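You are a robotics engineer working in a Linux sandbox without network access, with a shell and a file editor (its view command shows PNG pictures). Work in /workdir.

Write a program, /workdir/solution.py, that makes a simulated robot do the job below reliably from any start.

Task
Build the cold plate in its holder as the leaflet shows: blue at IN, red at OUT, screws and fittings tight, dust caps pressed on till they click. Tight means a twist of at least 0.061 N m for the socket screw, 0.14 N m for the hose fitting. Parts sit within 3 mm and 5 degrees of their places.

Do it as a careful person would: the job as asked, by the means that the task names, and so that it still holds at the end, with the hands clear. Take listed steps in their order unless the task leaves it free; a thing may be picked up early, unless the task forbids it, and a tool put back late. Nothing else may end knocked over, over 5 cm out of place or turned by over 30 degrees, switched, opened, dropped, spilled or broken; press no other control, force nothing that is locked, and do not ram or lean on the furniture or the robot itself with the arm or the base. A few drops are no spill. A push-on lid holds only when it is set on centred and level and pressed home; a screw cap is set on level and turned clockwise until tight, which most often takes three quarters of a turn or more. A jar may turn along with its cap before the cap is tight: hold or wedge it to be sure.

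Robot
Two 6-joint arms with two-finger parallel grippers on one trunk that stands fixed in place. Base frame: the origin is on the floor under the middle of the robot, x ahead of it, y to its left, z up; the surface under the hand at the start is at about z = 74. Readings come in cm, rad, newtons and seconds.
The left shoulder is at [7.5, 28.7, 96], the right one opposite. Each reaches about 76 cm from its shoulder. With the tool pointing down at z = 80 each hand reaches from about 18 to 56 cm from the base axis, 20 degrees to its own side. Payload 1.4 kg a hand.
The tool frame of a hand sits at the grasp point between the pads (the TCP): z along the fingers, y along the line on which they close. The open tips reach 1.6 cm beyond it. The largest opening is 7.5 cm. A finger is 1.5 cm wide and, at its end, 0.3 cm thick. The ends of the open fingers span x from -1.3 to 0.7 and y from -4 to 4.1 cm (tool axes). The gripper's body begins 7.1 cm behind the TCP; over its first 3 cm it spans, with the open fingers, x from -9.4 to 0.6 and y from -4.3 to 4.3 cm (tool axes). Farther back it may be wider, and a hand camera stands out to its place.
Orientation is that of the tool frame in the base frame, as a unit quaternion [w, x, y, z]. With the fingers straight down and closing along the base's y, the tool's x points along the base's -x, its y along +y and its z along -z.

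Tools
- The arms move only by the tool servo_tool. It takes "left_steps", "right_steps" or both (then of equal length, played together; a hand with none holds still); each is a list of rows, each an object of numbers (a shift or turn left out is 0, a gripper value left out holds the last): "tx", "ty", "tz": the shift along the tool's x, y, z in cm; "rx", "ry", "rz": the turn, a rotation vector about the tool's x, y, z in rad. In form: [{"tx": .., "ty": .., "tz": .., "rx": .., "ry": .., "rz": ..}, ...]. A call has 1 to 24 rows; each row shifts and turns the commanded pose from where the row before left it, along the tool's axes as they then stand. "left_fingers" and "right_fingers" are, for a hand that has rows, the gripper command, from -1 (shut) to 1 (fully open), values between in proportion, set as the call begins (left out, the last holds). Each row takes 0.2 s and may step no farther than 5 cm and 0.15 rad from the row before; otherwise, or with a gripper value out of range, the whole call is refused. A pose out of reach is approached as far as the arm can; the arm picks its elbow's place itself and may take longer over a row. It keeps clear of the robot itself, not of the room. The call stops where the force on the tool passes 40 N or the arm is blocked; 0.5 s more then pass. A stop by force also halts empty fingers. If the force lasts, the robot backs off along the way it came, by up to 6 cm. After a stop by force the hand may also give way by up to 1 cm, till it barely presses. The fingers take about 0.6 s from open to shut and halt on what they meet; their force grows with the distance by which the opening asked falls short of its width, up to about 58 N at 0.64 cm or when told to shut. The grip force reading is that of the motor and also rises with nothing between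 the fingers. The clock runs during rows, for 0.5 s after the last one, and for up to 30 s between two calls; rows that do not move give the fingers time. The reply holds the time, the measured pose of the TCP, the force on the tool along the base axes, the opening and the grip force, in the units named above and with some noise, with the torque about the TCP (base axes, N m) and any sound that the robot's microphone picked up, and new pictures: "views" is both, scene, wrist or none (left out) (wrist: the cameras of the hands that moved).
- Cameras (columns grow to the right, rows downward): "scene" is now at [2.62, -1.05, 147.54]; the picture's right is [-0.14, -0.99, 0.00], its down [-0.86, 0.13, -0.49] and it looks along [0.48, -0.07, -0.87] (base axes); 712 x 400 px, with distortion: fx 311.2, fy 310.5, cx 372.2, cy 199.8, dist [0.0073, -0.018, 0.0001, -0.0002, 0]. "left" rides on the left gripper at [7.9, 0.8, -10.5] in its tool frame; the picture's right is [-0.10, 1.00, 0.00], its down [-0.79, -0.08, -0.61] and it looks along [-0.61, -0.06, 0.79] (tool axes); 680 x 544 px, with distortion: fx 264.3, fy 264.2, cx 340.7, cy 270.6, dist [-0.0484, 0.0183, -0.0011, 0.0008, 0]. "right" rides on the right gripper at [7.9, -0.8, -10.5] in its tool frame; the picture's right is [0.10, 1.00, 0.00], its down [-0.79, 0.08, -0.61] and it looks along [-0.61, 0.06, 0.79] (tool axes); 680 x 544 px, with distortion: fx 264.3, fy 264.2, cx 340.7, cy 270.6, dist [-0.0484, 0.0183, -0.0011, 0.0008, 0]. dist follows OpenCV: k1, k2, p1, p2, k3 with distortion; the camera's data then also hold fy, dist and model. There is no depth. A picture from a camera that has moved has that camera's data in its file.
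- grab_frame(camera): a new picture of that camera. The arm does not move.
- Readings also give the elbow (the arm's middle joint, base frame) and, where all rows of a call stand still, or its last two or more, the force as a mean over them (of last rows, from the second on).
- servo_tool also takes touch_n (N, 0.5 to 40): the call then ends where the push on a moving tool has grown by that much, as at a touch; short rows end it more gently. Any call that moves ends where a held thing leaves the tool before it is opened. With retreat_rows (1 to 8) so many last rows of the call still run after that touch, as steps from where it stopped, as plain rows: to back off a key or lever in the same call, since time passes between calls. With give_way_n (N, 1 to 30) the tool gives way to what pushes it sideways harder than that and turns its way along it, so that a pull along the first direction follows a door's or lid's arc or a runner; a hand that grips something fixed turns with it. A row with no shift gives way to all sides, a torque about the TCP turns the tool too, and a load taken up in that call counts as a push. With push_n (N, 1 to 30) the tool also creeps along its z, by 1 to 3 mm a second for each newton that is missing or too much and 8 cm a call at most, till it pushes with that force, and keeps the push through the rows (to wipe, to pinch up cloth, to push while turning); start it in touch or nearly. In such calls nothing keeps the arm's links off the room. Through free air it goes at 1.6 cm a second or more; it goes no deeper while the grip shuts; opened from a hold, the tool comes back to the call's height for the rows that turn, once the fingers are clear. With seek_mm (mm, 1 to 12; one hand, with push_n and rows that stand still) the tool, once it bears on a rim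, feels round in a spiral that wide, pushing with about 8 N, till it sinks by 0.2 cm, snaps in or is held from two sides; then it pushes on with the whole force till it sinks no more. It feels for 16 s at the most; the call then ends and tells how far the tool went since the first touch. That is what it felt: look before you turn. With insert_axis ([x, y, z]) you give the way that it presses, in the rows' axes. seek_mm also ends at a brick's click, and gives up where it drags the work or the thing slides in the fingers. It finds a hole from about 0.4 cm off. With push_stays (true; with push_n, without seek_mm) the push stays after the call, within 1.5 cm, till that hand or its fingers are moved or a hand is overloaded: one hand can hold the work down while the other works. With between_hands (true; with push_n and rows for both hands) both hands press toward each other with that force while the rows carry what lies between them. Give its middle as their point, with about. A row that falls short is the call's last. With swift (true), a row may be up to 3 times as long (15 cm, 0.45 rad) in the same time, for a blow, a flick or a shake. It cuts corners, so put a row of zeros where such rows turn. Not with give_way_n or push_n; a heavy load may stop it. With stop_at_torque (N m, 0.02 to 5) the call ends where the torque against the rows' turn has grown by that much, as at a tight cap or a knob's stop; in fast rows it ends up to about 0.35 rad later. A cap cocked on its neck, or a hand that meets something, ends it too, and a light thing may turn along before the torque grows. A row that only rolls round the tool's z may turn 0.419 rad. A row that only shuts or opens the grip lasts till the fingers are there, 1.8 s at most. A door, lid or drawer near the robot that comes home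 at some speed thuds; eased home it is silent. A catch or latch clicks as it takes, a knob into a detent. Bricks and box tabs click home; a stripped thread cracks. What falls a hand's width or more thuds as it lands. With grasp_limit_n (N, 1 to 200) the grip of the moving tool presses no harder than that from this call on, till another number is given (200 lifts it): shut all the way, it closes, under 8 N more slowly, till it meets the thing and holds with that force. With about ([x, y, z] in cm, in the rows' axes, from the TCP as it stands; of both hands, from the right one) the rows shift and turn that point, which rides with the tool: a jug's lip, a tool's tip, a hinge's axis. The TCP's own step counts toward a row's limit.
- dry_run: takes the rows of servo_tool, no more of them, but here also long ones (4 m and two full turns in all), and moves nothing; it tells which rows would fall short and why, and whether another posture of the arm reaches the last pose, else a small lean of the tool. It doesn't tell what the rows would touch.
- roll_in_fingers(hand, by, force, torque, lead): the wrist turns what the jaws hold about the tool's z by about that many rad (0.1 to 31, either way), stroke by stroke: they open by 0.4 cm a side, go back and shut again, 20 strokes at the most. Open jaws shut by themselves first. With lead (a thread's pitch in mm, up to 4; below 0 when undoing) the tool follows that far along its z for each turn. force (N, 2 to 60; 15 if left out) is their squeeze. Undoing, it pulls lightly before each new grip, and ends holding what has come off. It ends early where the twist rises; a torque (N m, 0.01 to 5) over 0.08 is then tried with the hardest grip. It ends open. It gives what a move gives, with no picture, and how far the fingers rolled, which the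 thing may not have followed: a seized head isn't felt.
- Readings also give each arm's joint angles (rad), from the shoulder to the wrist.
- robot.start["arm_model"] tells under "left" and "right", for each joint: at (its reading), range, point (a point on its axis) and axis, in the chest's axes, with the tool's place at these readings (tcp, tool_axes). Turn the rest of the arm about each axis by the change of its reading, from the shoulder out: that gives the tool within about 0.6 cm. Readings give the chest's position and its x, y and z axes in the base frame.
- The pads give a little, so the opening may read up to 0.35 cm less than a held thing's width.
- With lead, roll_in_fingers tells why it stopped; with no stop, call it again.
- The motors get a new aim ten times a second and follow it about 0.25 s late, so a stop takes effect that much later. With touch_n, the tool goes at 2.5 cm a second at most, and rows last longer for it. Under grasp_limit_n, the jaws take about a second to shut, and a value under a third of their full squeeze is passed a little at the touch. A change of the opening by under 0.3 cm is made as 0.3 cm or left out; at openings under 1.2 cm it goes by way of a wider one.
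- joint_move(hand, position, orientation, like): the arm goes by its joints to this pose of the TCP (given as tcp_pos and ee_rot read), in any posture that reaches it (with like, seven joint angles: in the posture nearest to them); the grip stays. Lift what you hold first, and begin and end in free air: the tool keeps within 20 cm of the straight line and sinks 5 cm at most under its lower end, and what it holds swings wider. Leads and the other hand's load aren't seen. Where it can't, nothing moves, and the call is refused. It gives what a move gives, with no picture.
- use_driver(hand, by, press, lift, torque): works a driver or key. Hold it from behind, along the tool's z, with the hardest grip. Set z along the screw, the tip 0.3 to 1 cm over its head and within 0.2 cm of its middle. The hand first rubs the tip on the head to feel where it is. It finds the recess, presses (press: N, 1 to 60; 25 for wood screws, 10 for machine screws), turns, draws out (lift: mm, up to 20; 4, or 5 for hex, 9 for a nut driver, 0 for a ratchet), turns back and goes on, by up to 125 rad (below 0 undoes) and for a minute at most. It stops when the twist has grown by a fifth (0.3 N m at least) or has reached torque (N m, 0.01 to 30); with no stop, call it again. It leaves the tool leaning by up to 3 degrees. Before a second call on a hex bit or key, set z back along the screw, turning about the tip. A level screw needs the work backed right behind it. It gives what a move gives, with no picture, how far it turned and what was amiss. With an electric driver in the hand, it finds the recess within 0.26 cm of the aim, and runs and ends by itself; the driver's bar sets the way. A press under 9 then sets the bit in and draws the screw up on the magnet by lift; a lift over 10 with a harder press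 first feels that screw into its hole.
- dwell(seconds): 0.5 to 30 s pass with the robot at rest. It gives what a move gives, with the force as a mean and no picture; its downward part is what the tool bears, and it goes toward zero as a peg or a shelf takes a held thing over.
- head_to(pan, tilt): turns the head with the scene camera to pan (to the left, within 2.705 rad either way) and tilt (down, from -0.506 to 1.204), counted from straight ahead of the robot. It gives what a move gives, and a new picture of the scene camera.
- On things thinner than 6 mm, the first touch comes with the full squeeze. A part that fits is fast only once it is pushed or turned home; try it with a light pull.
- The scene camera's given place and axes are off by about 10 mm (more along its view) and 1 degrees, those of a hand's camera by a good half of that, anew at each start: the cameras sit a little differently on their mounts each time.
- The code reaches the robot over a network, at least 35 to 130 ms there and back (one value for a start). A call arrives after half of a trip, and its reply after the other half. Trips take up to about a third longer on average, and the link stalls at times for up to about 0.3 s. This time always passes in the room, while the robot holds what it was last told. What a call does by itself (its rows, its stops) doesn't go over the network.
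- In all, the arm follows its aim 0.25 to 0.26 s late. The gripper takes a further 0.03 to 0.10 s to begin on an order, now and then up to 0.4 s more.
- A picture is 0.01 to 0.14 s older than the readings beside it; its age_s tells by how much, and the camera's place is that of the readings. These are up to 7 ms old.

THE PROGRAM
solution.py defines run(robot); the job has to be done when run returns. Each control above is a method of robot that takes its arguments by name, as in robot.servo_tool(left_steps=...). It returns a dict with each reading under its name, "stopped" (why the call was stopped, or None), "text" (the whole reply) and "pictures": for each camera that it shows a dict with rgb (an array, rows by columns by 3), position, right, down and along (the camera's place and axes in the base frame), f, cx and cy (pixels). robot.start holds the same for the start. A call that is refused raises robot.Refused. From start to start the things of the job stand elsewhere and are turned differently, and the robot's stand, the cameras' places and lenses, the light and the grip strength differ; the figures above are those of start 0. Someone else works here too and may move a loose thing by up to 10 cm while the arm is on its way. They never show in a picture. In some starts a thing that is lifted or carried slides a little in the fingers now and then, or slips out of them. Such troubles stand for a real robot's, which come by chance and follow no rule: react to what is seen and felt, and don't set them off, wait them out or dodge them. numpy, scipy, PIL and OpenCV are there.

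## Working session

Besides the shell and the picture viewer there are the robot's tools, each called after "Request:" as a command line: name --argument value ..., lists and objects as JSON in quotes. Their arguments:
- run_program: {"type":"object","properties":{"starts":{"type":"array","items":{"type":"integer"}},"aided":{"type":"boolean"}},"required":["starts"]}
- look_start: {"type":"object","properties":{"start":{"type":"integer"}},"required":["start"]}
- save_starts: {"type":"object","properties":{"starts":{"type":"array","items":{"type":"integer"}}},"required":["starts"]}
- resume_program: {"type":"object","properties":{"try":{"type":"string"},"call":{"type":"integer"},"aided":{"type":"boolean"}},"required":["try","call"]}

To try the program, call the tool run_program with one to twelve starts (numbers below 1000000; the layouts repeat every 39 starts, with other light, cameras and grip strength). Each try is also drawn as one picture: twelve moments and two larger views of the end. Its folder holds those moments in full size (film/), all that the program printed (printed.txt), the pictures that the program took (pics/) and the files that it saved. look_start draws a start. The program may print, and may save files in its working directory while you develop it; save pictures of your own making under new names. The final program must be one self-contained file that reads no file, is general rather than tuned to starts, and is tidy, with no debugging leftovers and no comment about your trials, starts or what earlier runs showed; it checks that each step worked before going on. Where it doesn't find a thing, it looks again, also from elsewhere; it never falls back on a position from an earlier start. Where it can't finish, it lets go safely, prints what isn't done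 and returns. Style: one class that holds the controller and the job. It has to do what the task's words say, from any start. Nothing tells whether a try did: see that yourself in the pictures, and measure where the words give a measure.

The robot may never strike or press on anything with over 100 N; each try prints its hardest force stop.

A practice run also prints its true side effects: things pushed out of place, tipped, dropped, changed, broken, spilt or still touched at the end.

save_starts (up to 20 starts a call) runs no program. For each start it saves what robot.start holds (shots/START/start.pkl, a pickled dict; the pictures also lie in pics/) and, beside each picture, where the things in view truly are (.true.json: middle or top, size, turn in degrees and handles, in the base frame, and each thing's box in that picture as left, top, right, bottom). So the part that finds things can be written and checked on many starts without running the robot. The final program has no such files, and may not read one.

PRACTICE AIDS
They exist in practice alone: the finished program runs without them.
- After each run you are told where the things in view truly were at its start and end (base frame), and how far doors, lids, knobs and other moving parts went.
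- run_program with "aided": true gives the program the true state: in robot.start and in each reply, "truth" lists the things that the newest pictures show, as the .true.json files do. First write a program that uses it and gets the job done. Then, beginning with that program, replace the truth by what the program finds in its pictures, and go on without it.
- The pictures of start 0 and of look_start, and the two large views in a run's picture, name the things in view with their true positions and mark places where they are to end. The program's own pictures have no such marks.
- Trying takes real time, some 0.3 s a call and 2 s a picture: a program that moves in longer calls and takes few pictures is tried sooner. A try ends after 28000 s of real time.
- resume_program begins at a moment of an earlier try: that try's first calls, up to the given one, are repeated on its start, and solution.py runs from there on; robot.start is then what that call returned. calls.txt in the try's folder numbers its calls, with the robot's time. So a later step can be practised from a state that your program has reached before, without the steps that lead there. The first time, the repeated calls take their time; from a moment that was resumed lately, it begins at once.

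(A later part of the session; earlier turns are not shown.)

```bash
cd /workdir && cat src/50_sight.py
```

```text
    # ---- seeing ------------------------------------------------------------------------------

    def look(self, hand):
        """A new view from a hand's camera, with the grippers masked out."""
        arm = self.arms[hand]
        view = make_view(self.call("grab_frame", camera=hand)["pictures"][hand])
        view.q, view.opening = self.joints(hand), self.opening(hand)
        self.place_view(hand, view)
        self.mask(view, self.tool(OTHER[hand]), gripper_hulls(self.opening(OTHER[hand])))
        if arm.held:
            arm.held.T = view.tool @ arm.grasp
        return view

    def place_view(self, hand, view):
        errors = self.arms[hand].errors
        view.tool = self.arms[hand].drift @ true_tool(hand, view.q, errors)[0]
        view.T = view.tool @ camera_mount(hand, errors)
        view.hidden[4:-4, 4:-4] = 0
        self.mask(view, view.tool, gripper_hulls(view.opening))

    @staticmethod
    def mask(view, T, hulls):
        for hull in hulls:
            pixels = project(view, apply(T, hull))
            pixels = pixels[pixels[:, 0] > -999]
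            if len(pixels) > 2:
                outline = cv2.convexHull(np.rint(pixels).astype(np.int32))
                cv2.fillConvexPoly(view.hidden, outline, 255)
                cv2.polylines(view.hidden, [outline], True, 255, 3)

    def outlook(self, hand, point, heading, lean, distance):
        """The clear tool pose nearest to that heading and lean from which the camera sees the point past the fingers."""
        radial = self.bearing(hand, point)
        for share, extra in sorted(itertools.product((1, 0.7, 0.4, 0), (0, 0.15, -0.15, 0.3, -0.3, 0.5, -0.5, 0.7, -0.7)),
                                   key=lambda option: abs(option[1]) - option[0]):
            T = pose(point, attitude(radial + share * wrap(heading - radial), lean + extra)) @ pose((-2.5, 0, -distance))
            if self.solve(hand, T)[2] > 0.7 and self.clearance(hand, T, 7.5, self.surroundings(hand)) > 2.5:
                return T
        return None

    def witness(self, hand, point):
        """Brings a hand's camera to see the point across the other one's line of sight; tells if it could."""
        other, around = OTHER[hand], self.surroundings(hand)
        across = yaw_of(point - apply(self.tool(other), CAMERA))
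        balls = self.balls(other, self.joints(other), self.tool(other), self.opening(other))[TIP_BALLS:]
        boxes = [(t.T @ frame, half) for t in self.things if t.shape is None for frame, half in t.boxes]
        options = itertools.product(self.bearing(hand, point) + np.arange(-1.25, 1.3, 0.25), (16, 19, 22, 26, 31),
                                    (1.0, 0.75), (0, 0.6, -0.6), (0.5, 0.15))
        for bearing, distance, slant, aside, lower in sorted(options, key=lambda o: -min(abs(math.sin(o[0] - across)), 0.9) / o[1]):
            ray = attitude(bearing, slant)[:, 2]
            T = pose(point - distance * ray, attitude(bearing + aside, slant - lower)) @ pose(-CAMERA)
            beside = balls[:, :3] - point
            if (self.clearance(hand, T, 7.5, around) > 2 and not obstructed(point - distance * ray, point[None], boxes)[0]
                    and np.all(norm(beside - np.minimum(beside @ ray, 0)[:, None] * ray) > balls[:, 3] + 1)):
                self.travel(hand, T, **{hand + "_fingers": 1.0})
                return True
        return False

    def calibrate(self, hand):
        """Learns where the camera and the fingers truly are, from views of the fingers and of the holder."""
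        arm, centre, views = self.arms[hand], self.holder.T[:3, 3], []
        radial = self.bearing(hand, centre)
        for turn, lean, distance, aside in ((0, 0.3, 19, 0), (0.3, 0.1, 14, 12), (1.2, 0.5, 13, 0), (0.4, 0.85, 14, 0),
                                            (-0.6, 0.8, 14, 0), (-1.2, 0.4, 13, 0), (-0.3, 0.4, 12, -6), (0, 0.5, 11, 0)):
            T = self.outlook(hand, centre + EY * aside * SIDE[hand], radial + turn * SIDE[hand], lean, distance)
            if T is not None:
                self.travel(hand, T)
                views.append(self.look(hand))
        self.calibrate_mount(hand, views)
        for view in views + views[:2]:
            self.place_view(hand, view)
            guesses = [nudged(self.holder.T, np.r_[np.zeros(5), turn]) for turn in (0, 0.05, -0.05, 0.1, -0.1)]
            guesses = sweep(view, guesses, holder_outline, 5) if len(arm.sightings) < 3 else guesses
            fits = [fit_pose([view], T, holder_outline, (2, 2, 2, 0.1, 0.1, 0.1), (14, 8, 4, 2, 2)) for T in guesses[:2]]
            fit = max(fits, key=lambda fit: fit.score, default=None)
            if fit and fit.score > 0.6 and fit.count > 120 and not any(s.q is view.q for s in arm.sightings):
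                self.learn(hand, view, fit, self.holder.T)
        if len(arm.sightings) < 5:
            raise RuntimeError(f"the {hand} camera does not make out the holder")

    def calibrate_mount(self, hand, views):
        """The fingers stay dark in every view while the background changes, so the brightest pixels outline them."""
        edges = finger_outline(views[0].opening)
        first = views[0]
        picture = dict(rgb=200 * np.sort([view.image for view in views], 0)[len(views) // 2:].mean(0),
                       f=first.f[0], fy=first.f[1], cx=first.c[0], cy=first.c[1], dist=first.dist)
        view = make_view(picture, camera_mount(hand, ERROR_MEAN))
        view.q = None
        guesses = sweep(view, [pose(view.T[:3, 2] * depth) for depth in np.arange(-1.5, 1.6, 0.3)], lambda eye: edges, 2.2)
        fits = [fit_pose([view], T, lambda eye: edges, (1, 1, 1, 0.02, 0.02, 0.02), (14, 8, 4, 2, 2)) for T in guesses[:4]]
        fit = max(fits, key=lambda fit: fit.score)
        if fit.score < 0.6:
            raise RuntimeError(f"the {hand} camera does not make out its fingers")
        self.learn(hand, view, fit, np.eye(4))

    def learn(self, hand, view, fit, T):
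        """Adds a sighting of something that is known to stand at T, and fits the arm's errors to all sightings."""
        arm = self.arms[hand]
        arm.sightings.append(SimpleNamespace(q=view.q, relative=inverse(view.T) @ fit.T, T=T,
                                             noise=np.linalg.inv(fit.info + 1e-3 * np.eye(6))))
        for _ in range(3):
            info = np.diag(ERROR_SPREAD ** -2.0)
            pull = info @ (ERROR_MEAN - arm.errors)
            for sighting in arm.sightings:
                tool, slopes = np.eye(4), np.zeros((6, len(ERROR_MEAN)))
                if sighting.q is not None:
                    tool, slopes = true_tool(hand, sighting.q, arm.errors)
                camera = tool @ camera_mount(hand, arm.errors)
                seen = camera @ sighting.relative
                J = lever(seen[:3, 3] - tool[:3, 3]) @ slopes
                J[:, -6:] = lever(seen[:3, 3] - camera[:3, 3]) @ np.kron(np.eye(2), tool[:3, :3])
                weighted = np.linalg.solve(sighting.noise + 1e-6 * J[:, :6] @ J[:, :6].T, J).T
                info, pull = info + weighted @ J, pull + weighted @ offset(seen, sighting.T)
            arm.errors = arm.errors + np.linalg.solve(info, pull)

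    def outline(self, *things):
        """The outline of the things, in the first one's frame, less what other things hide."""
        into, pieces = inverse(things[0].T), []
        for thing in things:
            others = [t for t in self.things if t is not thing and t.shape and norm(t.T[:3, 3] - thing.T[:3, 3]) < 13]
            boxes = [(inverse(thing.T) @ t.T @ frame, half) for t in others for frame, half in t.boxes]
            pieces.append((thing.shape, into @ thing.T, boxes))

        def edges_from(eye):
            found = []
            for shape, T, boxes in pieces:
                local = apply(inverse(T), eye)
                edges = shape.outline(local)
                edges = edges[~obstructed(local, edges[:, :3], boxes)] if boxes else edges
                found.append(np.hstack([apply(T, edges[:, :3]), edges[:, 3:6] @ T[:3, :3].T,
                                        edges[:, 6:9] @ T[:3, :3].T, edges[:, 9:]]))
            return np.vstack(found)
        return edges_from

    def anchor(self, hand, view):
        """Puts a view right by the holder and the topmost plate in it, and with it the arm's place nearby."""
        arm = self.arms[hand]
        plate = sorted((t for t in self.things if t.fitted and t.shape.half == PLATE), key=lambda t: t.T[2, 3])[-1:]
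        for things, spread, reaches in (([self.holder] + plate, (0.1, 0.1, 0.1, 0.004, 0.004, 0.004), (8, 4, 2, 2)),
                                        (plate, (0.05, 0.05, 0.02, 0.001, 0.001, 0.005), (3, 2))):
            fit = things and fit_pose([view], things[0].T, self.outline(*things), spread, reaches)
            if fit and fit.score > 0.5 and fit.count > 40:
                fix = things[0].T @ inverse(fit.T)
                arm.drift, view.T, view.tool = fix @ arm.drift, fix @ view.T, fix @ view.tool
        if arm.held:
            arm.held.T = view.tool @ arm.grasp
        return view

    def match(self, thing, views, guesses, radius, spread, basis=np.eye(6)):
        """The best fit of a thing to the views, from guesses that may be so many cm off in the last view."""
        outline, eye = self.outline(thing), views[-1].T[:3, 3]
        level = middle(thing)[2]
        fits = []
        for T in sweep(views[-1], guesses, outline, radius)[:4]:
            centre = apply(T, EZ * thing.shape.height / 2)
            if spread[2] < spread[0]:
                T = shifted(T, on_level(eye, centre, level) - centre)
            fits.append(fit_pose(views, T, outline, spread, (6, 3, 2, 2), basis))
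        return max(fits, key=lambda fit: fit.score, default=SimpleNamespace(T=thing.T, score=0.0, count=0))

    def find(self, thing, views, rough):
        """Refines where a loose thing lies; tells if it is there."""
        centre = middle(thing)
        turns = (0,) if not rough else np.arange(0, 6.28, 0.17) if thing.shape.profile else (0, 0.1, -0.1)
        guesses = [turned_about(thing.T, centre, EZ * turn) for turn in turns]
        fit = self.match(thing, views, guesses, 1.2 if rough else 0.4, (0.5, 0.5, 0.15, 0.01, 0.01, 0.2))
        if fit.score > 0.4:
            thing.T = fit.T
        return fit.score > 0.4

    def check_grasp(self, hand, *views):
        """Measures how the held part sits in the fingers, and gives the fit's score; the last view is the hand's own.

        One view tells little about depth, so it changes the grasp only where the part has plainly slid.
        """
        arm, tool = self.arms[hand], views[-1].tool
        pinch = apply(tool, 1.2 * EZ)
        basis = lever(arm.held.T[:3, 3] - pinch) @ np.kron(np.eye(2), tool[:3, :3])
        loose = (0.2, 0.08, 0.2, 0.03, 0.1, 0.02)
        fit = fit_pose(views, arm.held.T, self.outline(arm.held),
                       loose if len(views) > 1 else (0.02, 0.02, 0.02, 0.01, 0.015, 0.01), (5, 3, 2, 2), basis)
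        if fit.score < 0.65:
            guesses = [turned_about(arm.held.T, pinch, tool[:3, 1] * turn) for turn in np.arange(-0.3, 0.31, 0.06)]
            slid = self.match(arm.held, views, guesses, 0.8, loose, basis)
            fit = slid if slid.score > fit.score + 0.1 else fit
        if fit.score > 0.35:
            arm.held.T, arm.grasp = fit.T, inverse(tool) @ fit.T
        return fit.score
```

```bash
cd /workdir && cat src/60_handling.py; cat dev/dev.py
```

```text
    # ---- taking and setting down -------------------------------------------------------------

    def comfort(self, hand, T):
        """How well the arm stands with the tool at each pose; minus infinity where it cannot."""
        errors = self.arms[hand].errors
        q = joints_for(hand, pose(-errors[6:9]) @ T) - errors[:6]
        room = joint_room(q)
        return np.where(room > 0.04, 4 * np.minimum(room, 0.3) + 1.5 * np.minimum(q[..., 2], 1.2), -np.inf)

    def ease(self, hand, T, opening, around):
        """How well the hand can work at T and leave it upward; minus infinity where it cannot."""
        if self.comfort(hand, T) < 0 or abs(T[2, 1]) > 0.2:
            return -np.inf
        errors = self.arms[hand].errors
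        gap = min(self.clearance(hand, S, opening, around, joints_for(hand, shifted(S, -errors[6:9])) - errors[:6])
                  for S in (T, shifted(T, 3.5 * EZ)))
        return self.comfort(hand, T) + 2.5 * math.sqrt(min(gap, 1.2)) if gap > 0.1 else -np.inf

    def grips(self, thing, spare=(), goals=None):
        """The grips that a hand can have on a thing where it lies, or else that serve to set it at one of the goals."""
        found = []
        for hand, lean in itertools.product(HANDS, np.arange(-0.62, 0.9, 0.05)):
            around = self.surroundings(hand, spare, thing, alone=True)
            options = []
            for way, (point, tips, heading, width) in enumerate(grip_ways(thing)):
                hold = inverse(thing.T) @ grip_pose(point, tips, heading, lean)
                for play in (0.6,) if goals else (1.6, 0.7):
                    merit = max(self.ease(hand, T @ hold, width + play, around) for T in goals or [thing.T])
                    if merit > 0:
                        options.append(SimpleNamespace(merit=merit + play - 0.7 * abs(lean - 0.1), hand=hand, way=way, lean=lean,
                                                       hold=hold, width=width, opening=width + play))
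                        break
                if goals and thing.shape.profile and standing(thing):
                    break
            found += sorted(options, key=lambda grip: -grip.merit)[:1 if thing.shape.profile and standing(thing) else None]
        return found

    def free_places(self, thing):
        """Poses on the table's free parts, each in many directions, at the base frame's height."""
        x, y = self.holder.T[:2, 3]
        spots = np.array([(x + a, y + b, TABLE + 1, math.hypot(*thing.shape.half)) for a in np.arange(-17, 9, 2.5)
                          for b in np.arange(-36, 42, 2.5)])
        around = self.surroundings("left", without=thing)
        spots = spots[(box_gaps(spots, around.frames, around.halves).min(0) > 2.2) & (spots[:, 0] - spots[:, 3] > x - 19)]
        return np.array([flat(a, b, 0, turn) for a, b, _, _ in spots for turn in np.arange(0, 6.28, 0.262)])

    def best_grip(self, grips, T, comforts, around):
        """Of the grips that come easiest with the thing at T, the first that is clear there, with its merit."""
        merits = comforts + [grip.merit for grip in grips]
        for k in np.argsort(-merits)[:5]:
            merit = grips[k].merit + self.ease(grips[k].hand, T @ grips[k].hold, grips[k].width + 2.5, around[grips[k].hand])
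            if merit > 0:
                return merit, grips[k]
        return -np.inf, None

    def detour(self, thing, starts, goals, spare):
        """A grip and a place on the table to put the thing: if there is one, a place from which it can reach a goal."""
        around = {hand: self.surroundings(hand, without=thing, alone=True) for hand in HANDS}
        free = self.free_places(thing)
        for onward, rest in itertools.product((goals, None), resting_poses(thing)):
            legs = [starts] + ([self.grips(SimpleNamespace(**{**vars(thing), "T": rest}), spare, goals)] if onward else [])
            if not all(legs) or not len(free):
                continue
            places, routes = free @ rest, []
            comforts = [np.array([self.comfort(grip.hand, places @ grip.hold) for grip in leg]) for leg in legs]
            hopes = sum((comfort.T + [grip.merit for grip in leg]).max(1) for comfort, leg in zip(comforts, legs))
            central = 0 if onward else -0.2 * np.abs(places[:, 1, 3])
            for k in np.argsort(-hopes - central)[:np.isfinite(hopes).sum()]:
                picks = [self.best_grip(leg, places[k], comfort[:, k], around) for comfort, leg in zip(comforts, legs)]
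                if all(grip for _, grip in picks):
                    routes.append((sum(merit for merit, _ in picks), picks[0][1], places[k]))
                if len(routes) == 25:
                    break
            if routes:
                return max(routes, key=lambda route: route[0])[1:]
        return None, None

    def plan(self, thing, goals):
        """The best grip on the thing and, unless that serves for a goal, the place to put it down on the way."""
        spare = [t for t in self.things if t.fitted]
        starts = self.grips(thing)
        around = {hand: self.surroundings(hand, spare, thing, alone=True) for hand in HANDS}
        routes = [(grip.merit + self.ease(grip.hand, goal @ grip.hold, grip.width + 0.6, around[grip.hand]), grip)
                  for grip in starts for goal in goals]
        merit, grip = max(routes, key=lambda route: route[0], default=(-np.inf, None))
        return (grip, None) if merit > 0 else self.detour(thing, starts, goals, spare)

    @staticmethod
    def planned_grip(thing, grip):
        point, tips, heading, _ = grip_ways(thing)[grip.way]
        return grip_pose(point, tips, heading, grip.lean)

    def inspect(self, thing):
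        """Looks at a loose thing from close by with the nearer hand; tells if it is there."""
        centre = middle(thing)
        hand = "left" if centre[1] > 0 else "right"
        self.park(OTHER[hand])
        T = self.outlook(hand, centre, self.bearing(hand, centre), 0.1, 8)
        self.travel(hand, T, **{hand + "_fingers": 1.0})
        return self.find(thing, [self.look(hand)], True)

    def take(self, thing, plan):
        """Picks the thing up; tells if the hand holds it."""
        hand, arm = plan.hand, self.arms[plan.hand]
        self.park(OTHER[hand])
        self.travel(hand, shifted(self.planned_grip(thing, plan), 3.5 * EZ), [thing])
        self.set_fingers(hand, max(plan.opening, 4.5))
        if not self.find(thing, [self.look(hand)], False):
            return False
        self.set_fingers(hand, plan.opening)
        self.slide(hand, shifted(self.planned_grip(thing, plan), 0.3 * EZ))
        self.find(thing, [self.look(hand)], False)
        T = self.planned_grip(thing, plan)
        self.slide(hand, T)
        self.settle(hand, T, 0.09, tries=5)
        width = self.set_fingers(hand, 0, thing.shape.squeeze)
        if abs(width - plan.width + 0.1) < 0.35:
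            arm.held, arm.grasp = thing, squared_up(thing, inverse(self.tool(hand)) @ thing.T)
        else:
            self.set_fingers(hand, plan.opening)
        self.slide(hand, shifted(T, 3.5 * EZ), 1.0)
        return arm.held is not None

    def release(self, hand, gap=0.6):
        """Lets go without a jerk and draws the hand up."""
        arm = self.arms[hand]
        T = self.tool(hand)
        self.drive(hand, [self.joints(hand) + arm.sag])
        self.set_fingers(hand, self.opening(hand) + gap)
        if arm.held:
            arm.held.T, arm.held = T @ arm.grasp, None
        self.slide(hand, shifted(T, 3.5 * EZ), 1.0)

    def line_up(self, hand, hover, eyes, within):
        """Brings the held part to the hover pose, as the cameras of these hands see it; tells if it got there."""
        arm = self.arms[hand]
        span = 0 if arm.held.shape.profile else 0.8 * arm.held.shape.half[0]
        for attempt in range(6):
            if self.check_grasp(hand, *(self.anchor(eye, self.look(eye)) for eye in eyes)) < 0.35:
                return False
            if attempt and norm(offset(arm.held.T, hover) * (1, 1, 0.2, 1, 1, span)) < within * (1.2 + 0.1 * attempt):
                return True
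            self.settle(hand, hover @ inverse(arm.grasp), within, arm.grasp[:3, 3], span)
        return False

    def lower(self, hand, height):
        """Lets the held part down to that height, or until it bears lightly on something; gives the height reached."""
        grasp = self.arms[hand].grasp
        aimed = reached = (self.tool(hand) @ grasp)[2, 3]
        while reached > height + 0.05 and aimed > reached - 0.8:
            step = np.clip(reached - height, 0.25, 0.5)
            self.sink(hand, step)
            aimed, reached = aimed - step, (self.tool(hand) @ grasp)[2, 3]
        return reached

    def circle(self, hand, T, radius, push):
        steps = [radius * rot(EZ * angle)[:, 0] for angle in np.arange(0, 6.3, 0.52)] + [0]
        self.move(hand, [self.solve(hand, shifted(T, step)) for step in steps], push=push)



import pickle,os,time,traceback
np.set_printoptions(precision=2,suppress=True,linewidth=200)
rad=np.radians
def P(p,hd,ln): return pose(p,attitude(rad(hd),rad(ln)))
def fm(T):
    z=T[:3,2];return f"({T[0,3]:.2f},{T[1,3]:.2f},{T[2,3]:.2f}|y{np.degrees(yaw_of(T[:3,0])):.1f} t{np.degrees(np.arccos(np.clip(z[2],-1,1))):.1f}@{np.degrees(yaw_of(z)):.0f})"
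KIND={'copper base plate':'base','skived fin insert':'fin','fibre gasket':'gasket','manifold block':'manifold','socket screw':'screw','hose fitting':'blue fitting','dust cap':'blue cap'}
class Dev(Assembler):
    def __init__(s,robot):
        s.n=0;s.saved=[];super().__init__(robot)
    def say(s,*a):
        with open('o.txt','a') as f: print(f'[{s.n}]',*a,file=f)
    def call(s,c,**k):
        o=super().call(c,**k);s.n+=1
        with open('t.txt','a') as f: print(f'[{s.n}]',c,{a:(len(b) if 'steps' in a else b) for a,b in k.items()},o.get('text','').replace('\n',' | '),file=f)
        if o.get('stopped'): s.say('STOPPED',o['stopped'])
        x=[l for l in o.get('text','').split('\n') if not l.startswith(('left','right','stopped','chest','head pan','clock','taken'))]
        if x: s.say('TEXT',x,[k for k in o if not k.startswith(('left','right','chest','head pan','clock','text','stopped','pictures','truth'))])
        return o
    def keep(s,v,**k):
        d={a:b for a,b in vars(v).items() if a not in('image','slopes','hidden')}
        d.update(k,png=cv2.imencode('.png',np.clip(np.rint(v.image*200),0,255).astype(np.uint8))[1],mask=cv2.imencode('.png',v.hidden)[1],n=s.n,truth=s.now.get('truth'))
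        os.makedirs('v',exist_ok=True);pickle.dump(d,open(f'v/{s.n}.pkl','wb'))
    def look(s,h):
        v=super().look(h);v.n=s.n;s.keep(v,hand=h,things=[(t.kind,t.T.copy()) for t in s.things]);return v
    def learn(s,h,v,fit,T):
        super().learn(h,v,fit,T)
        if s.verbose: s.say('learn',h,round(fit.score,2),fit.count,offset(T,fit.T)*[10,10,10,57,57,57])
    verbose=True
    def checkpoint(s,name):
        sh=[t.shape for t in s.things]
        for t in s.things:t.shape=None
        pickle.dump({k:v for k,v in vars(s).items() if k not in('robot','now')},open(f'ck_{name}.pkl','wb'));s.say('CHECKPOINT',name)
        for t,x in zip(s.things,sh):t.shape=x
    def restore(s,f):
        vars(s).update(pickle.load(open(f,'rb')))
        for h,a in s.arms.items():
            if len(a.errors)==52:a.errors=np.delete(a.errors,45);a.swing=s.motors(h)[0]-a.way[0];a.band[0]=.0075
        for t in s.things:
            t.shape=SHAPES.get(t.kind);d=dict(vars(t));vars(t).clear();vars(t).update({'mark':object(),**d})
        s.holder.fitted=True
    def truth_survey(s):
        for h in HANDS:s.park(h)
        o=s.call('head_to',pan=0.05,tilt=1.0);s.keep(make_view(o['pictures']['scene']),hand='scene');s.from_truth(o['truth'])
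    def from_truth(s,truth):
        s.things=[]
        for t in truth:
            c=np.array(t['centre']);k=KIND.get(t['name']);y=rad(t['yaw'])
            if k=='gasket':
                H=c*[1,1,0]+[12,-18,74];s.holder=make_thing('holder',pose(H));s.things.append(s.holder);s.holder.fitted=True
                for d,hf,z in(((-12,18),(1.6,4.5),1.7),((-12,21),(3.3,.45),1.7),((-12,15),(3.3,.45),1.7),((-5,-18),(1.7,5.7),1.3),((-13,-18),(1.4,7),2),((-4,-32),(2,3),13.5)):s.things.append(make_thing('fixture',pose(H+(*d,0)),[block(hf,z)]))
                s.things.append(make_thing('fixture',pose(H+(25,-23,0)),[block((9,21),26.5)]))
            if t['name']=='cold plate leaflet':s.things.append(make_thing('fixture',flat(*c[:2],74,y+np.pi/2)@pose((-9.65,0,0),rot(EY*.47)),[block((2,21),30,(2,0))]))
            if k and SHAPES[k].profile:s.things.append(make_thing(k,lying(c,y,rad(t['tilt']),SHAPES[k].height)))
            elif k:s.things.append(make_thing(k,flat(*c[:2],t['foot_top_z'][0],y)))
        s.say([(t.kind,fm(t.T)) for t in s.things if t.shape])
def run(robot):
    s=Dev(robot)
    try: main(s)
    except Exception: s.say(traceback.format_exc()[-900:])
def logged(name,f=lambda r:r):
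    def g(s,*a,**k):
        n=s.n;r=getattr(Assembler,name)(s,*a,**k);s.say(name,f(s,r,n,*a));return r
    setattr(Dev,name,g)
U=np.array([10,10,10,57.3,57.3,57.3])
def fo(A,B): return ' '.join(f'{x:.1f}' for x in offset(A,B)*U)
logged('match',lambda s,r,n,t,*a:f'{t.kind} {r.score:.2f} n{r.count} d {fo(t.T,r.T)}')
logged('plan',lambda s,r,n,t,*a:r[0] and f'{t.kind} {fm(t.T)} {r[0].hand} way{r[0].way} lean{np.degrees(r[0].lean):.0f} m{r[0].merit:.2f} '+(f'VIA {fm(r[1])}' if r[1] is not None else ''))
logged('settle',lambda s,r,n,h,T,*a:f'{r} {s.n-n} calls {fo(T,s.tool(h))}')
logged('lower',lambda s,r,n,*a:f'{r:.2f} {s.n-n} calls')
logged('take',lambda s,r,n,t,p:f'{r} w{s.opening(p.hand)}')
def tr(s,h,ks):
    s.call('grab_frame',camera=h);s.say([(KIND[x['name']],x['centre'],x['yaw'],x['tilt'],x['foot_top_z']) for x in s.now['truth'] if KIND.get(x['name']) in ks and norm(x['centre']-s.holder.T[:3,3])<9])
def _cg(s,h,*v):
    g=s.arms[h].grasp;r=Assembler.check_grasp(s,h,*v);s.say('grasp',round(r,2),len(v),fo(g,s.arms[h].grasp),fm(s.arms[h].held.T));return r
Dev.check_grasp=_cg
```

```bash
cd /workdir; for f in e7 e8 e10 e11 o2 tab build ed; do echo "#### $f"; cat dev/$f.py; done; ls shots | tr '\n' ' '; ls runs
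```

```text
#### e7
def main(s):
    s.restore('/workdir/runs/022_start8/ck_fin.pkl')
    get=lambda k:[t for t in s.things if t.kind==k and not t.fitted][0]
    t=[t for t in s.things if t.kind=='base'][0]
    seat=flat(*t.T[:2,3],74.8,-np.pi/2+wrap(yaw_of(t.T[:3,0])+np.pi/2,np.pi))
    for k,rel,gate,up in(('gasket',(0,0,.75),1.15,.4),('manifold',(0,0,.95),.95,0)):
        t=get(k);s.inspect(t);goals=[seat@flat(*rel,y) for y in ((0,) if k=='manifold' else (0,np.pi))]
        p=s.plan(t,goals,[x for x in s.things if x.fitted]+[s.holder]);h=p.hand;a=s.arms[h]
        assert s.take(t,p)
        s.travel(h,shifted(p.goal,3.5*EZ)@inverse(s.arms[h].grasp))
        s.line_up(h,p.goal,(gate+.2,gate))
        if k=='fin':
            T=p.goal@inverse(a.grasp);rep=lambda w:(s.say(w,fo(p.goal,s.tool(h)@a.grasp),s.now[h+'_wrist_force']),tr(s,h,[k]))
            s.slide(h,T,.25,push=0);rep('down')
            for r,F in((.1,2),(.2,2),(.3,3),(.15,8),(.15,14)):
                z=s.tool(h)[2,3]-T[2,3];s.circle(h,shifted(T,z*EZ),r,F);rep((r,F))
        else: s.lower(h,shifted(p.goal,EZ*up),near=.3 if k=='gasket' else .1)
        s.release(h);t.T=p.goal
        s.travel(h,s.outlook(h,seat[:3,3],s.bearing(h,seat[:3,3]),.2,9),**{h+'_fingers':1.})
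        v=s.anchor(h,s.look(h));f=s.match(t,[v],[t.T],.5,(.3,.3,.3,.05,.05,.05));t.fitted=True
        tr(s,h,[k])
        s.checkpoint(k)
#### e8
def main(s):
    s.restore('/workdir/runs/024_start8/ck_over.pkl');h='right';o='left';a=s.arms[h];t=a.held
    M=[t for t in s.things if t.kind=='manifold'][0]
    goal=flat(*apply(M.T,(4.8,-2,1.6)),rad(99));c=goal[:3,3]
    rep=lambda w:(s.say(w,fo(goal,s.tool(h)@a.grasp),s.now[h+'_wrist_force']),tr(s,h,['screw']))
    s.slide(h,shifted(s.tool(h),.5*EZ))
    s.say(s.witness(o,c),fm(s.tool(o)))
    def stereo():
        vs=[s.anchor(x,s.look(x)) for x in(o,h)];tool=vs[1].tool
        basis=lever(t.T[:3,3]-apply(tool,1.2*EZ))@np.kron(np.eye(2),tool[:3,:3])
        f=fit_pose(vs,t.T,s.outline(t),(.2,.1,.2,.03,.1,.02),(6,3,2,2),basis);s.say('stereo',round(f.score,2),f.count,fo(t.T,f.T),'| at',fo(goal,f.T))
        t.T=f.T;a.grasp=inverse(tool)@f.T
    stereo()
    for i in range(5):
        s.settle(h,shifted(goal,.25*EZ)@inverse(a.grasp),.06,a.grasp[:3,3],0)
        stereo()
        s.sink(h,.8);rep('sunk')
        if i<4:s.slide(h,shifted(s.tool(h),1.2*EZ),.5,push=0)
    s.release(h);tr(s,h,['screw']);t.T=shifted(goal,-1.8*EZ);t.fitted=True
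    s.look(h);s.look(o)
    s.checkpoint('in')
#### e10
def main(s):
    s.restore('/workdir/runs/032_start8/ck_t8.pkl');h='right';a=s.arms[h]
    M=[t for t in s.things if t.kind=='manifold'][0];t=[t for t in s.things if t.kind=='screw' and t.fitted][0]
    c=apply(M.T,(4.8,-2,1.6));r=s.bearing(h,c)
    lean=.6;G=lambda x,z=.08:grip_pose(c,c[2]+z,r+x,lean)
    def yaw():
        s.call('grab_frame',camera=h);return [x['yaw'] for x in s.now['truth'] if x['name']=='socket screw' and norm(x['centre']-c)<3]
    def tq(): return [s.call('dwell',seconds=.5)[h+'_ft_torque'][2] for _ in range(3)]
    xs=np.linspace(1.1,-1.1,18)
    for i in range(4):
        w=s.set_fingers(h,0,200)
        for part in ([xs[1:7],xs[7:13],xs[13:]] if i<2 else [xs[1:7]]+[[x] for x in xs[7:]] if i==2 else [[x] for x in xs[1:9]]):
            o=s.move(h,[s.solve(h,G(x)) for x in part],push=0)
            s.say(i,round(np.degrees(part[-1])),s.opening(h),s.now[h+'_gripper_force'],fo(G(part[-1]),s.tool(h)),s.now[h+'_ft_torque'][2],tq(),s.now[h+'_mean force'],yaw() if i>1 else '')
            if o['stopped']:break
        s.set_fingers(h,1.8);s.move(h,[s.solve(h,G(x)) for x in xs[::-1] if x>=part[-1]])
    s.slide(h,G(1.1,3));s.say(yaw());s.checkpoint('tight')
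#### e11
def main(s):
    s.restore('/workdir/runs/033_start8/ck_tight.pkl')
    M=[t for t in s.things if t.kind=='manifold'][0]
    t=min([t for t in s.things if 'fitting' in t.kind],key=lambda t:norm(middle(t)-(41.4,5.9,75)))
    s.inspect(t)
    goals=[M.T@flat(-2.4,0,1.6,y) for y in np.arange(0,6.28,.3)]
    p=s.plan(t,goals,[x for x in s.things if x.fitted]+[s.holder]);h=p.hand;a=s.arms[h];o=OTHER[h];c=p.goal[:3,3]
    assert s.take(t,p)
    s.travel(h,shifted(p.goal,2.5*EZ)@inverse(a.grasp));s.check_grasp(h,s.anchor(h,s.look(h)));s.slide(h,shifted(p.goal,.9*EZ)@inverse(a.grasp))
    rep=lambda w:(s.say(w,fo(p.goal,s.tool(h)@a.grasp),s.now[h+'_wrist_force']),tr(s,o,['blue fitting']))
    s.say(s.witness(o,c));s.say(s.line_up(h,shifted(p.goal,.25*EZ),[o,h],.06));rep('lined')
    s.lower(h,c[2]-.5);rep('down');s.checkpoint('down')
    r=s.bearing(h,c)
    for lean in (.3,.45,.6,.75,.9,1):
        s.say(lean,''.join('#' if s.ease(h,grip_pose(c,c[2]+.3,r+x,lean),3.2,[t,M])>0 else '.' for x in np.arange(-2,2.01,.1)))
    s.release(h);tr(s,o,['blue fitting']);t.fitted=True;s.look(o);s.checkpoint('in')
#### o2
# offline helpers v2
import sys,glob,pickle,os,time
_o=open('/workdir/dev/off.py').read()
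for _f in sorted(glob.glob('/workdir/src/*.py'))+['/workdir/dev/dev.py']: globals().setdefault('_s',[]).append(open(_f).read())
exec(''.join(_s))
exec(_o[_o.index('def proj'):].replace("exec(open('/workdir/src/20_vision.py').read())",''))
def lv(f):
    d=pickle.load(open(f,'rb'));rgb=cv2.imdecode(d['png'],1)
    v=make_view(dict(rgb=rgb,f=d['f'][0],fy=d['f'][1],cx=d['c'][0],cy=d['c'][1],dist=d['dist']),d['T']);vars(v).update(d);v.rgb=rgb;v.hidden=cv2.imdecode(d['mask'],0);return v
def vfiles(run): return sorted(glob.glob(f'/workdir/runs/{run}/v/*.pkl'),key=lambda f:(os.path.dirname(f),int(os.path.basename(f)[:-4])))
def meta(f): return pickle.load(open(f,'rb'))
def label(im,t): cv2.putText(im,str(t),(2,12),0,.42,(255,0,255));return im
#### tab
import json,pickle
for s in range(40):
    seen={}
    for c in ['scene','right','left']:
        d=json.load(open(f'shots/{s}/pics/000_{c}.true.json'))
        for t in d['things']:
            seen[(t['name'],tuple(t.get('centre',t.get('top',[]))))]=t
    out=[]
    ab={'copper base plate':'B','skived fin insert':'F','fibre gasket':'G','manifold block':'M','socket screw':'S','hose fitting':'H','dust cap':'C','hex driver':'D'}
    for (n,c),t in sorted(seen.items()):
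        if n not in ab: continue
        out.append(f"{ab.get(n,n)}({c[0]:.0f},{c[1]:.0f},{c[2]-74:.1f}|{t['yaw']:.0f},{t['tilt']})")
    print(s,' '.join(out), set(n for n,c in seen if n not in ab))
#### build
import sys,glob,symtable,builtins,re
s=''.join(open(f).read() for f in sorted(glob.glob('/workdir/src/*.py'))+sys.argv[1:])
compile(s,'solution.py','exec');top=symtable.symtable(s,'s','exec')
known={x.get_name() for x in top.get_symbols() if x.is_assigned() or x.is_imported() or x.is_namespace()}|set(dir(builtins))
def walk(t):
    for x in t.get_symbols():
        if x.is_global() and x.is_referenced() and x.get_name() not in known: print('UNDEFINED',x.get_name(),'in',t.get_name())
    for c in t.get_children():walk(c)
walk(top)
for m in set(re.findall(r'self\.(\w+)\(',s)):
    if f'def {m}(' not in s: print('NO METHOD',m)
open('/workdir/solution.py','w').write(s);print('built',s.count('\n'),'lines')
#### ed
import glob
def rep(a,b,n=1):
    fs=[f for f in glob.glob('/workdir/src/*.py')+['/workdir/dev/dev.py'] if a in open(f).read()]
    c=sum(open(f).read().count(a) for f in fs)
    if c!=n: print('!! count',c,repr(a[:70]));return
    for f in fs: s=open(f).read();open(f,'w').write(s.replace(a,b))
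def redef(text):
    """replace function/method of the same name"""
    import re
    text=text.strip('\n')+'\n';m=re.search(r'^( *)def (\w+)\(',text,re.M);ind,name=m.groups()
    for f in sorted(glob.glob('/workdir/src/*.py')):
        L=open(f).read().split('\n')
        for i,l in enumerate(L):
            if l.startswith(f'{ind}def {name}('):
                j=i+1
                while j<len(L) and (not L[j].strip() or L[j].startswith(ind+' ')): j+=1
                while not L[j-1].strip(): j-=1
                if L[i-1].strip().startswith('@'): i-=1
                open(f,'w').write('\n'.join(L[:i]+text.split('\n')[:-1]+L[j:]));return
    print('!! no def',name)
0 1 10 11 12 13 14 15 16 17 18 19 2 20 21 22 23 24 25 26 27 28 29 3 30 31 32 33 34 35 36 37 38 39 4 5 6 7 8 9 002_start1
004_start0
005_start0
006_start0
007_start0
008_start0
008_start2
008_start5
008_start8
009_start0
010_start0
010_start2
011_start0
012_start0
013_start0
014_start11
015_start8
016_start8
017_start8
018_start8
019_start8
020_start8
021_start8
022_start8
023_start8
024_start8
025_start8
026_start8
027_start8
028_start8
029_start8
030_start8
031_start8
032_start8
033_start8
034_start8
```

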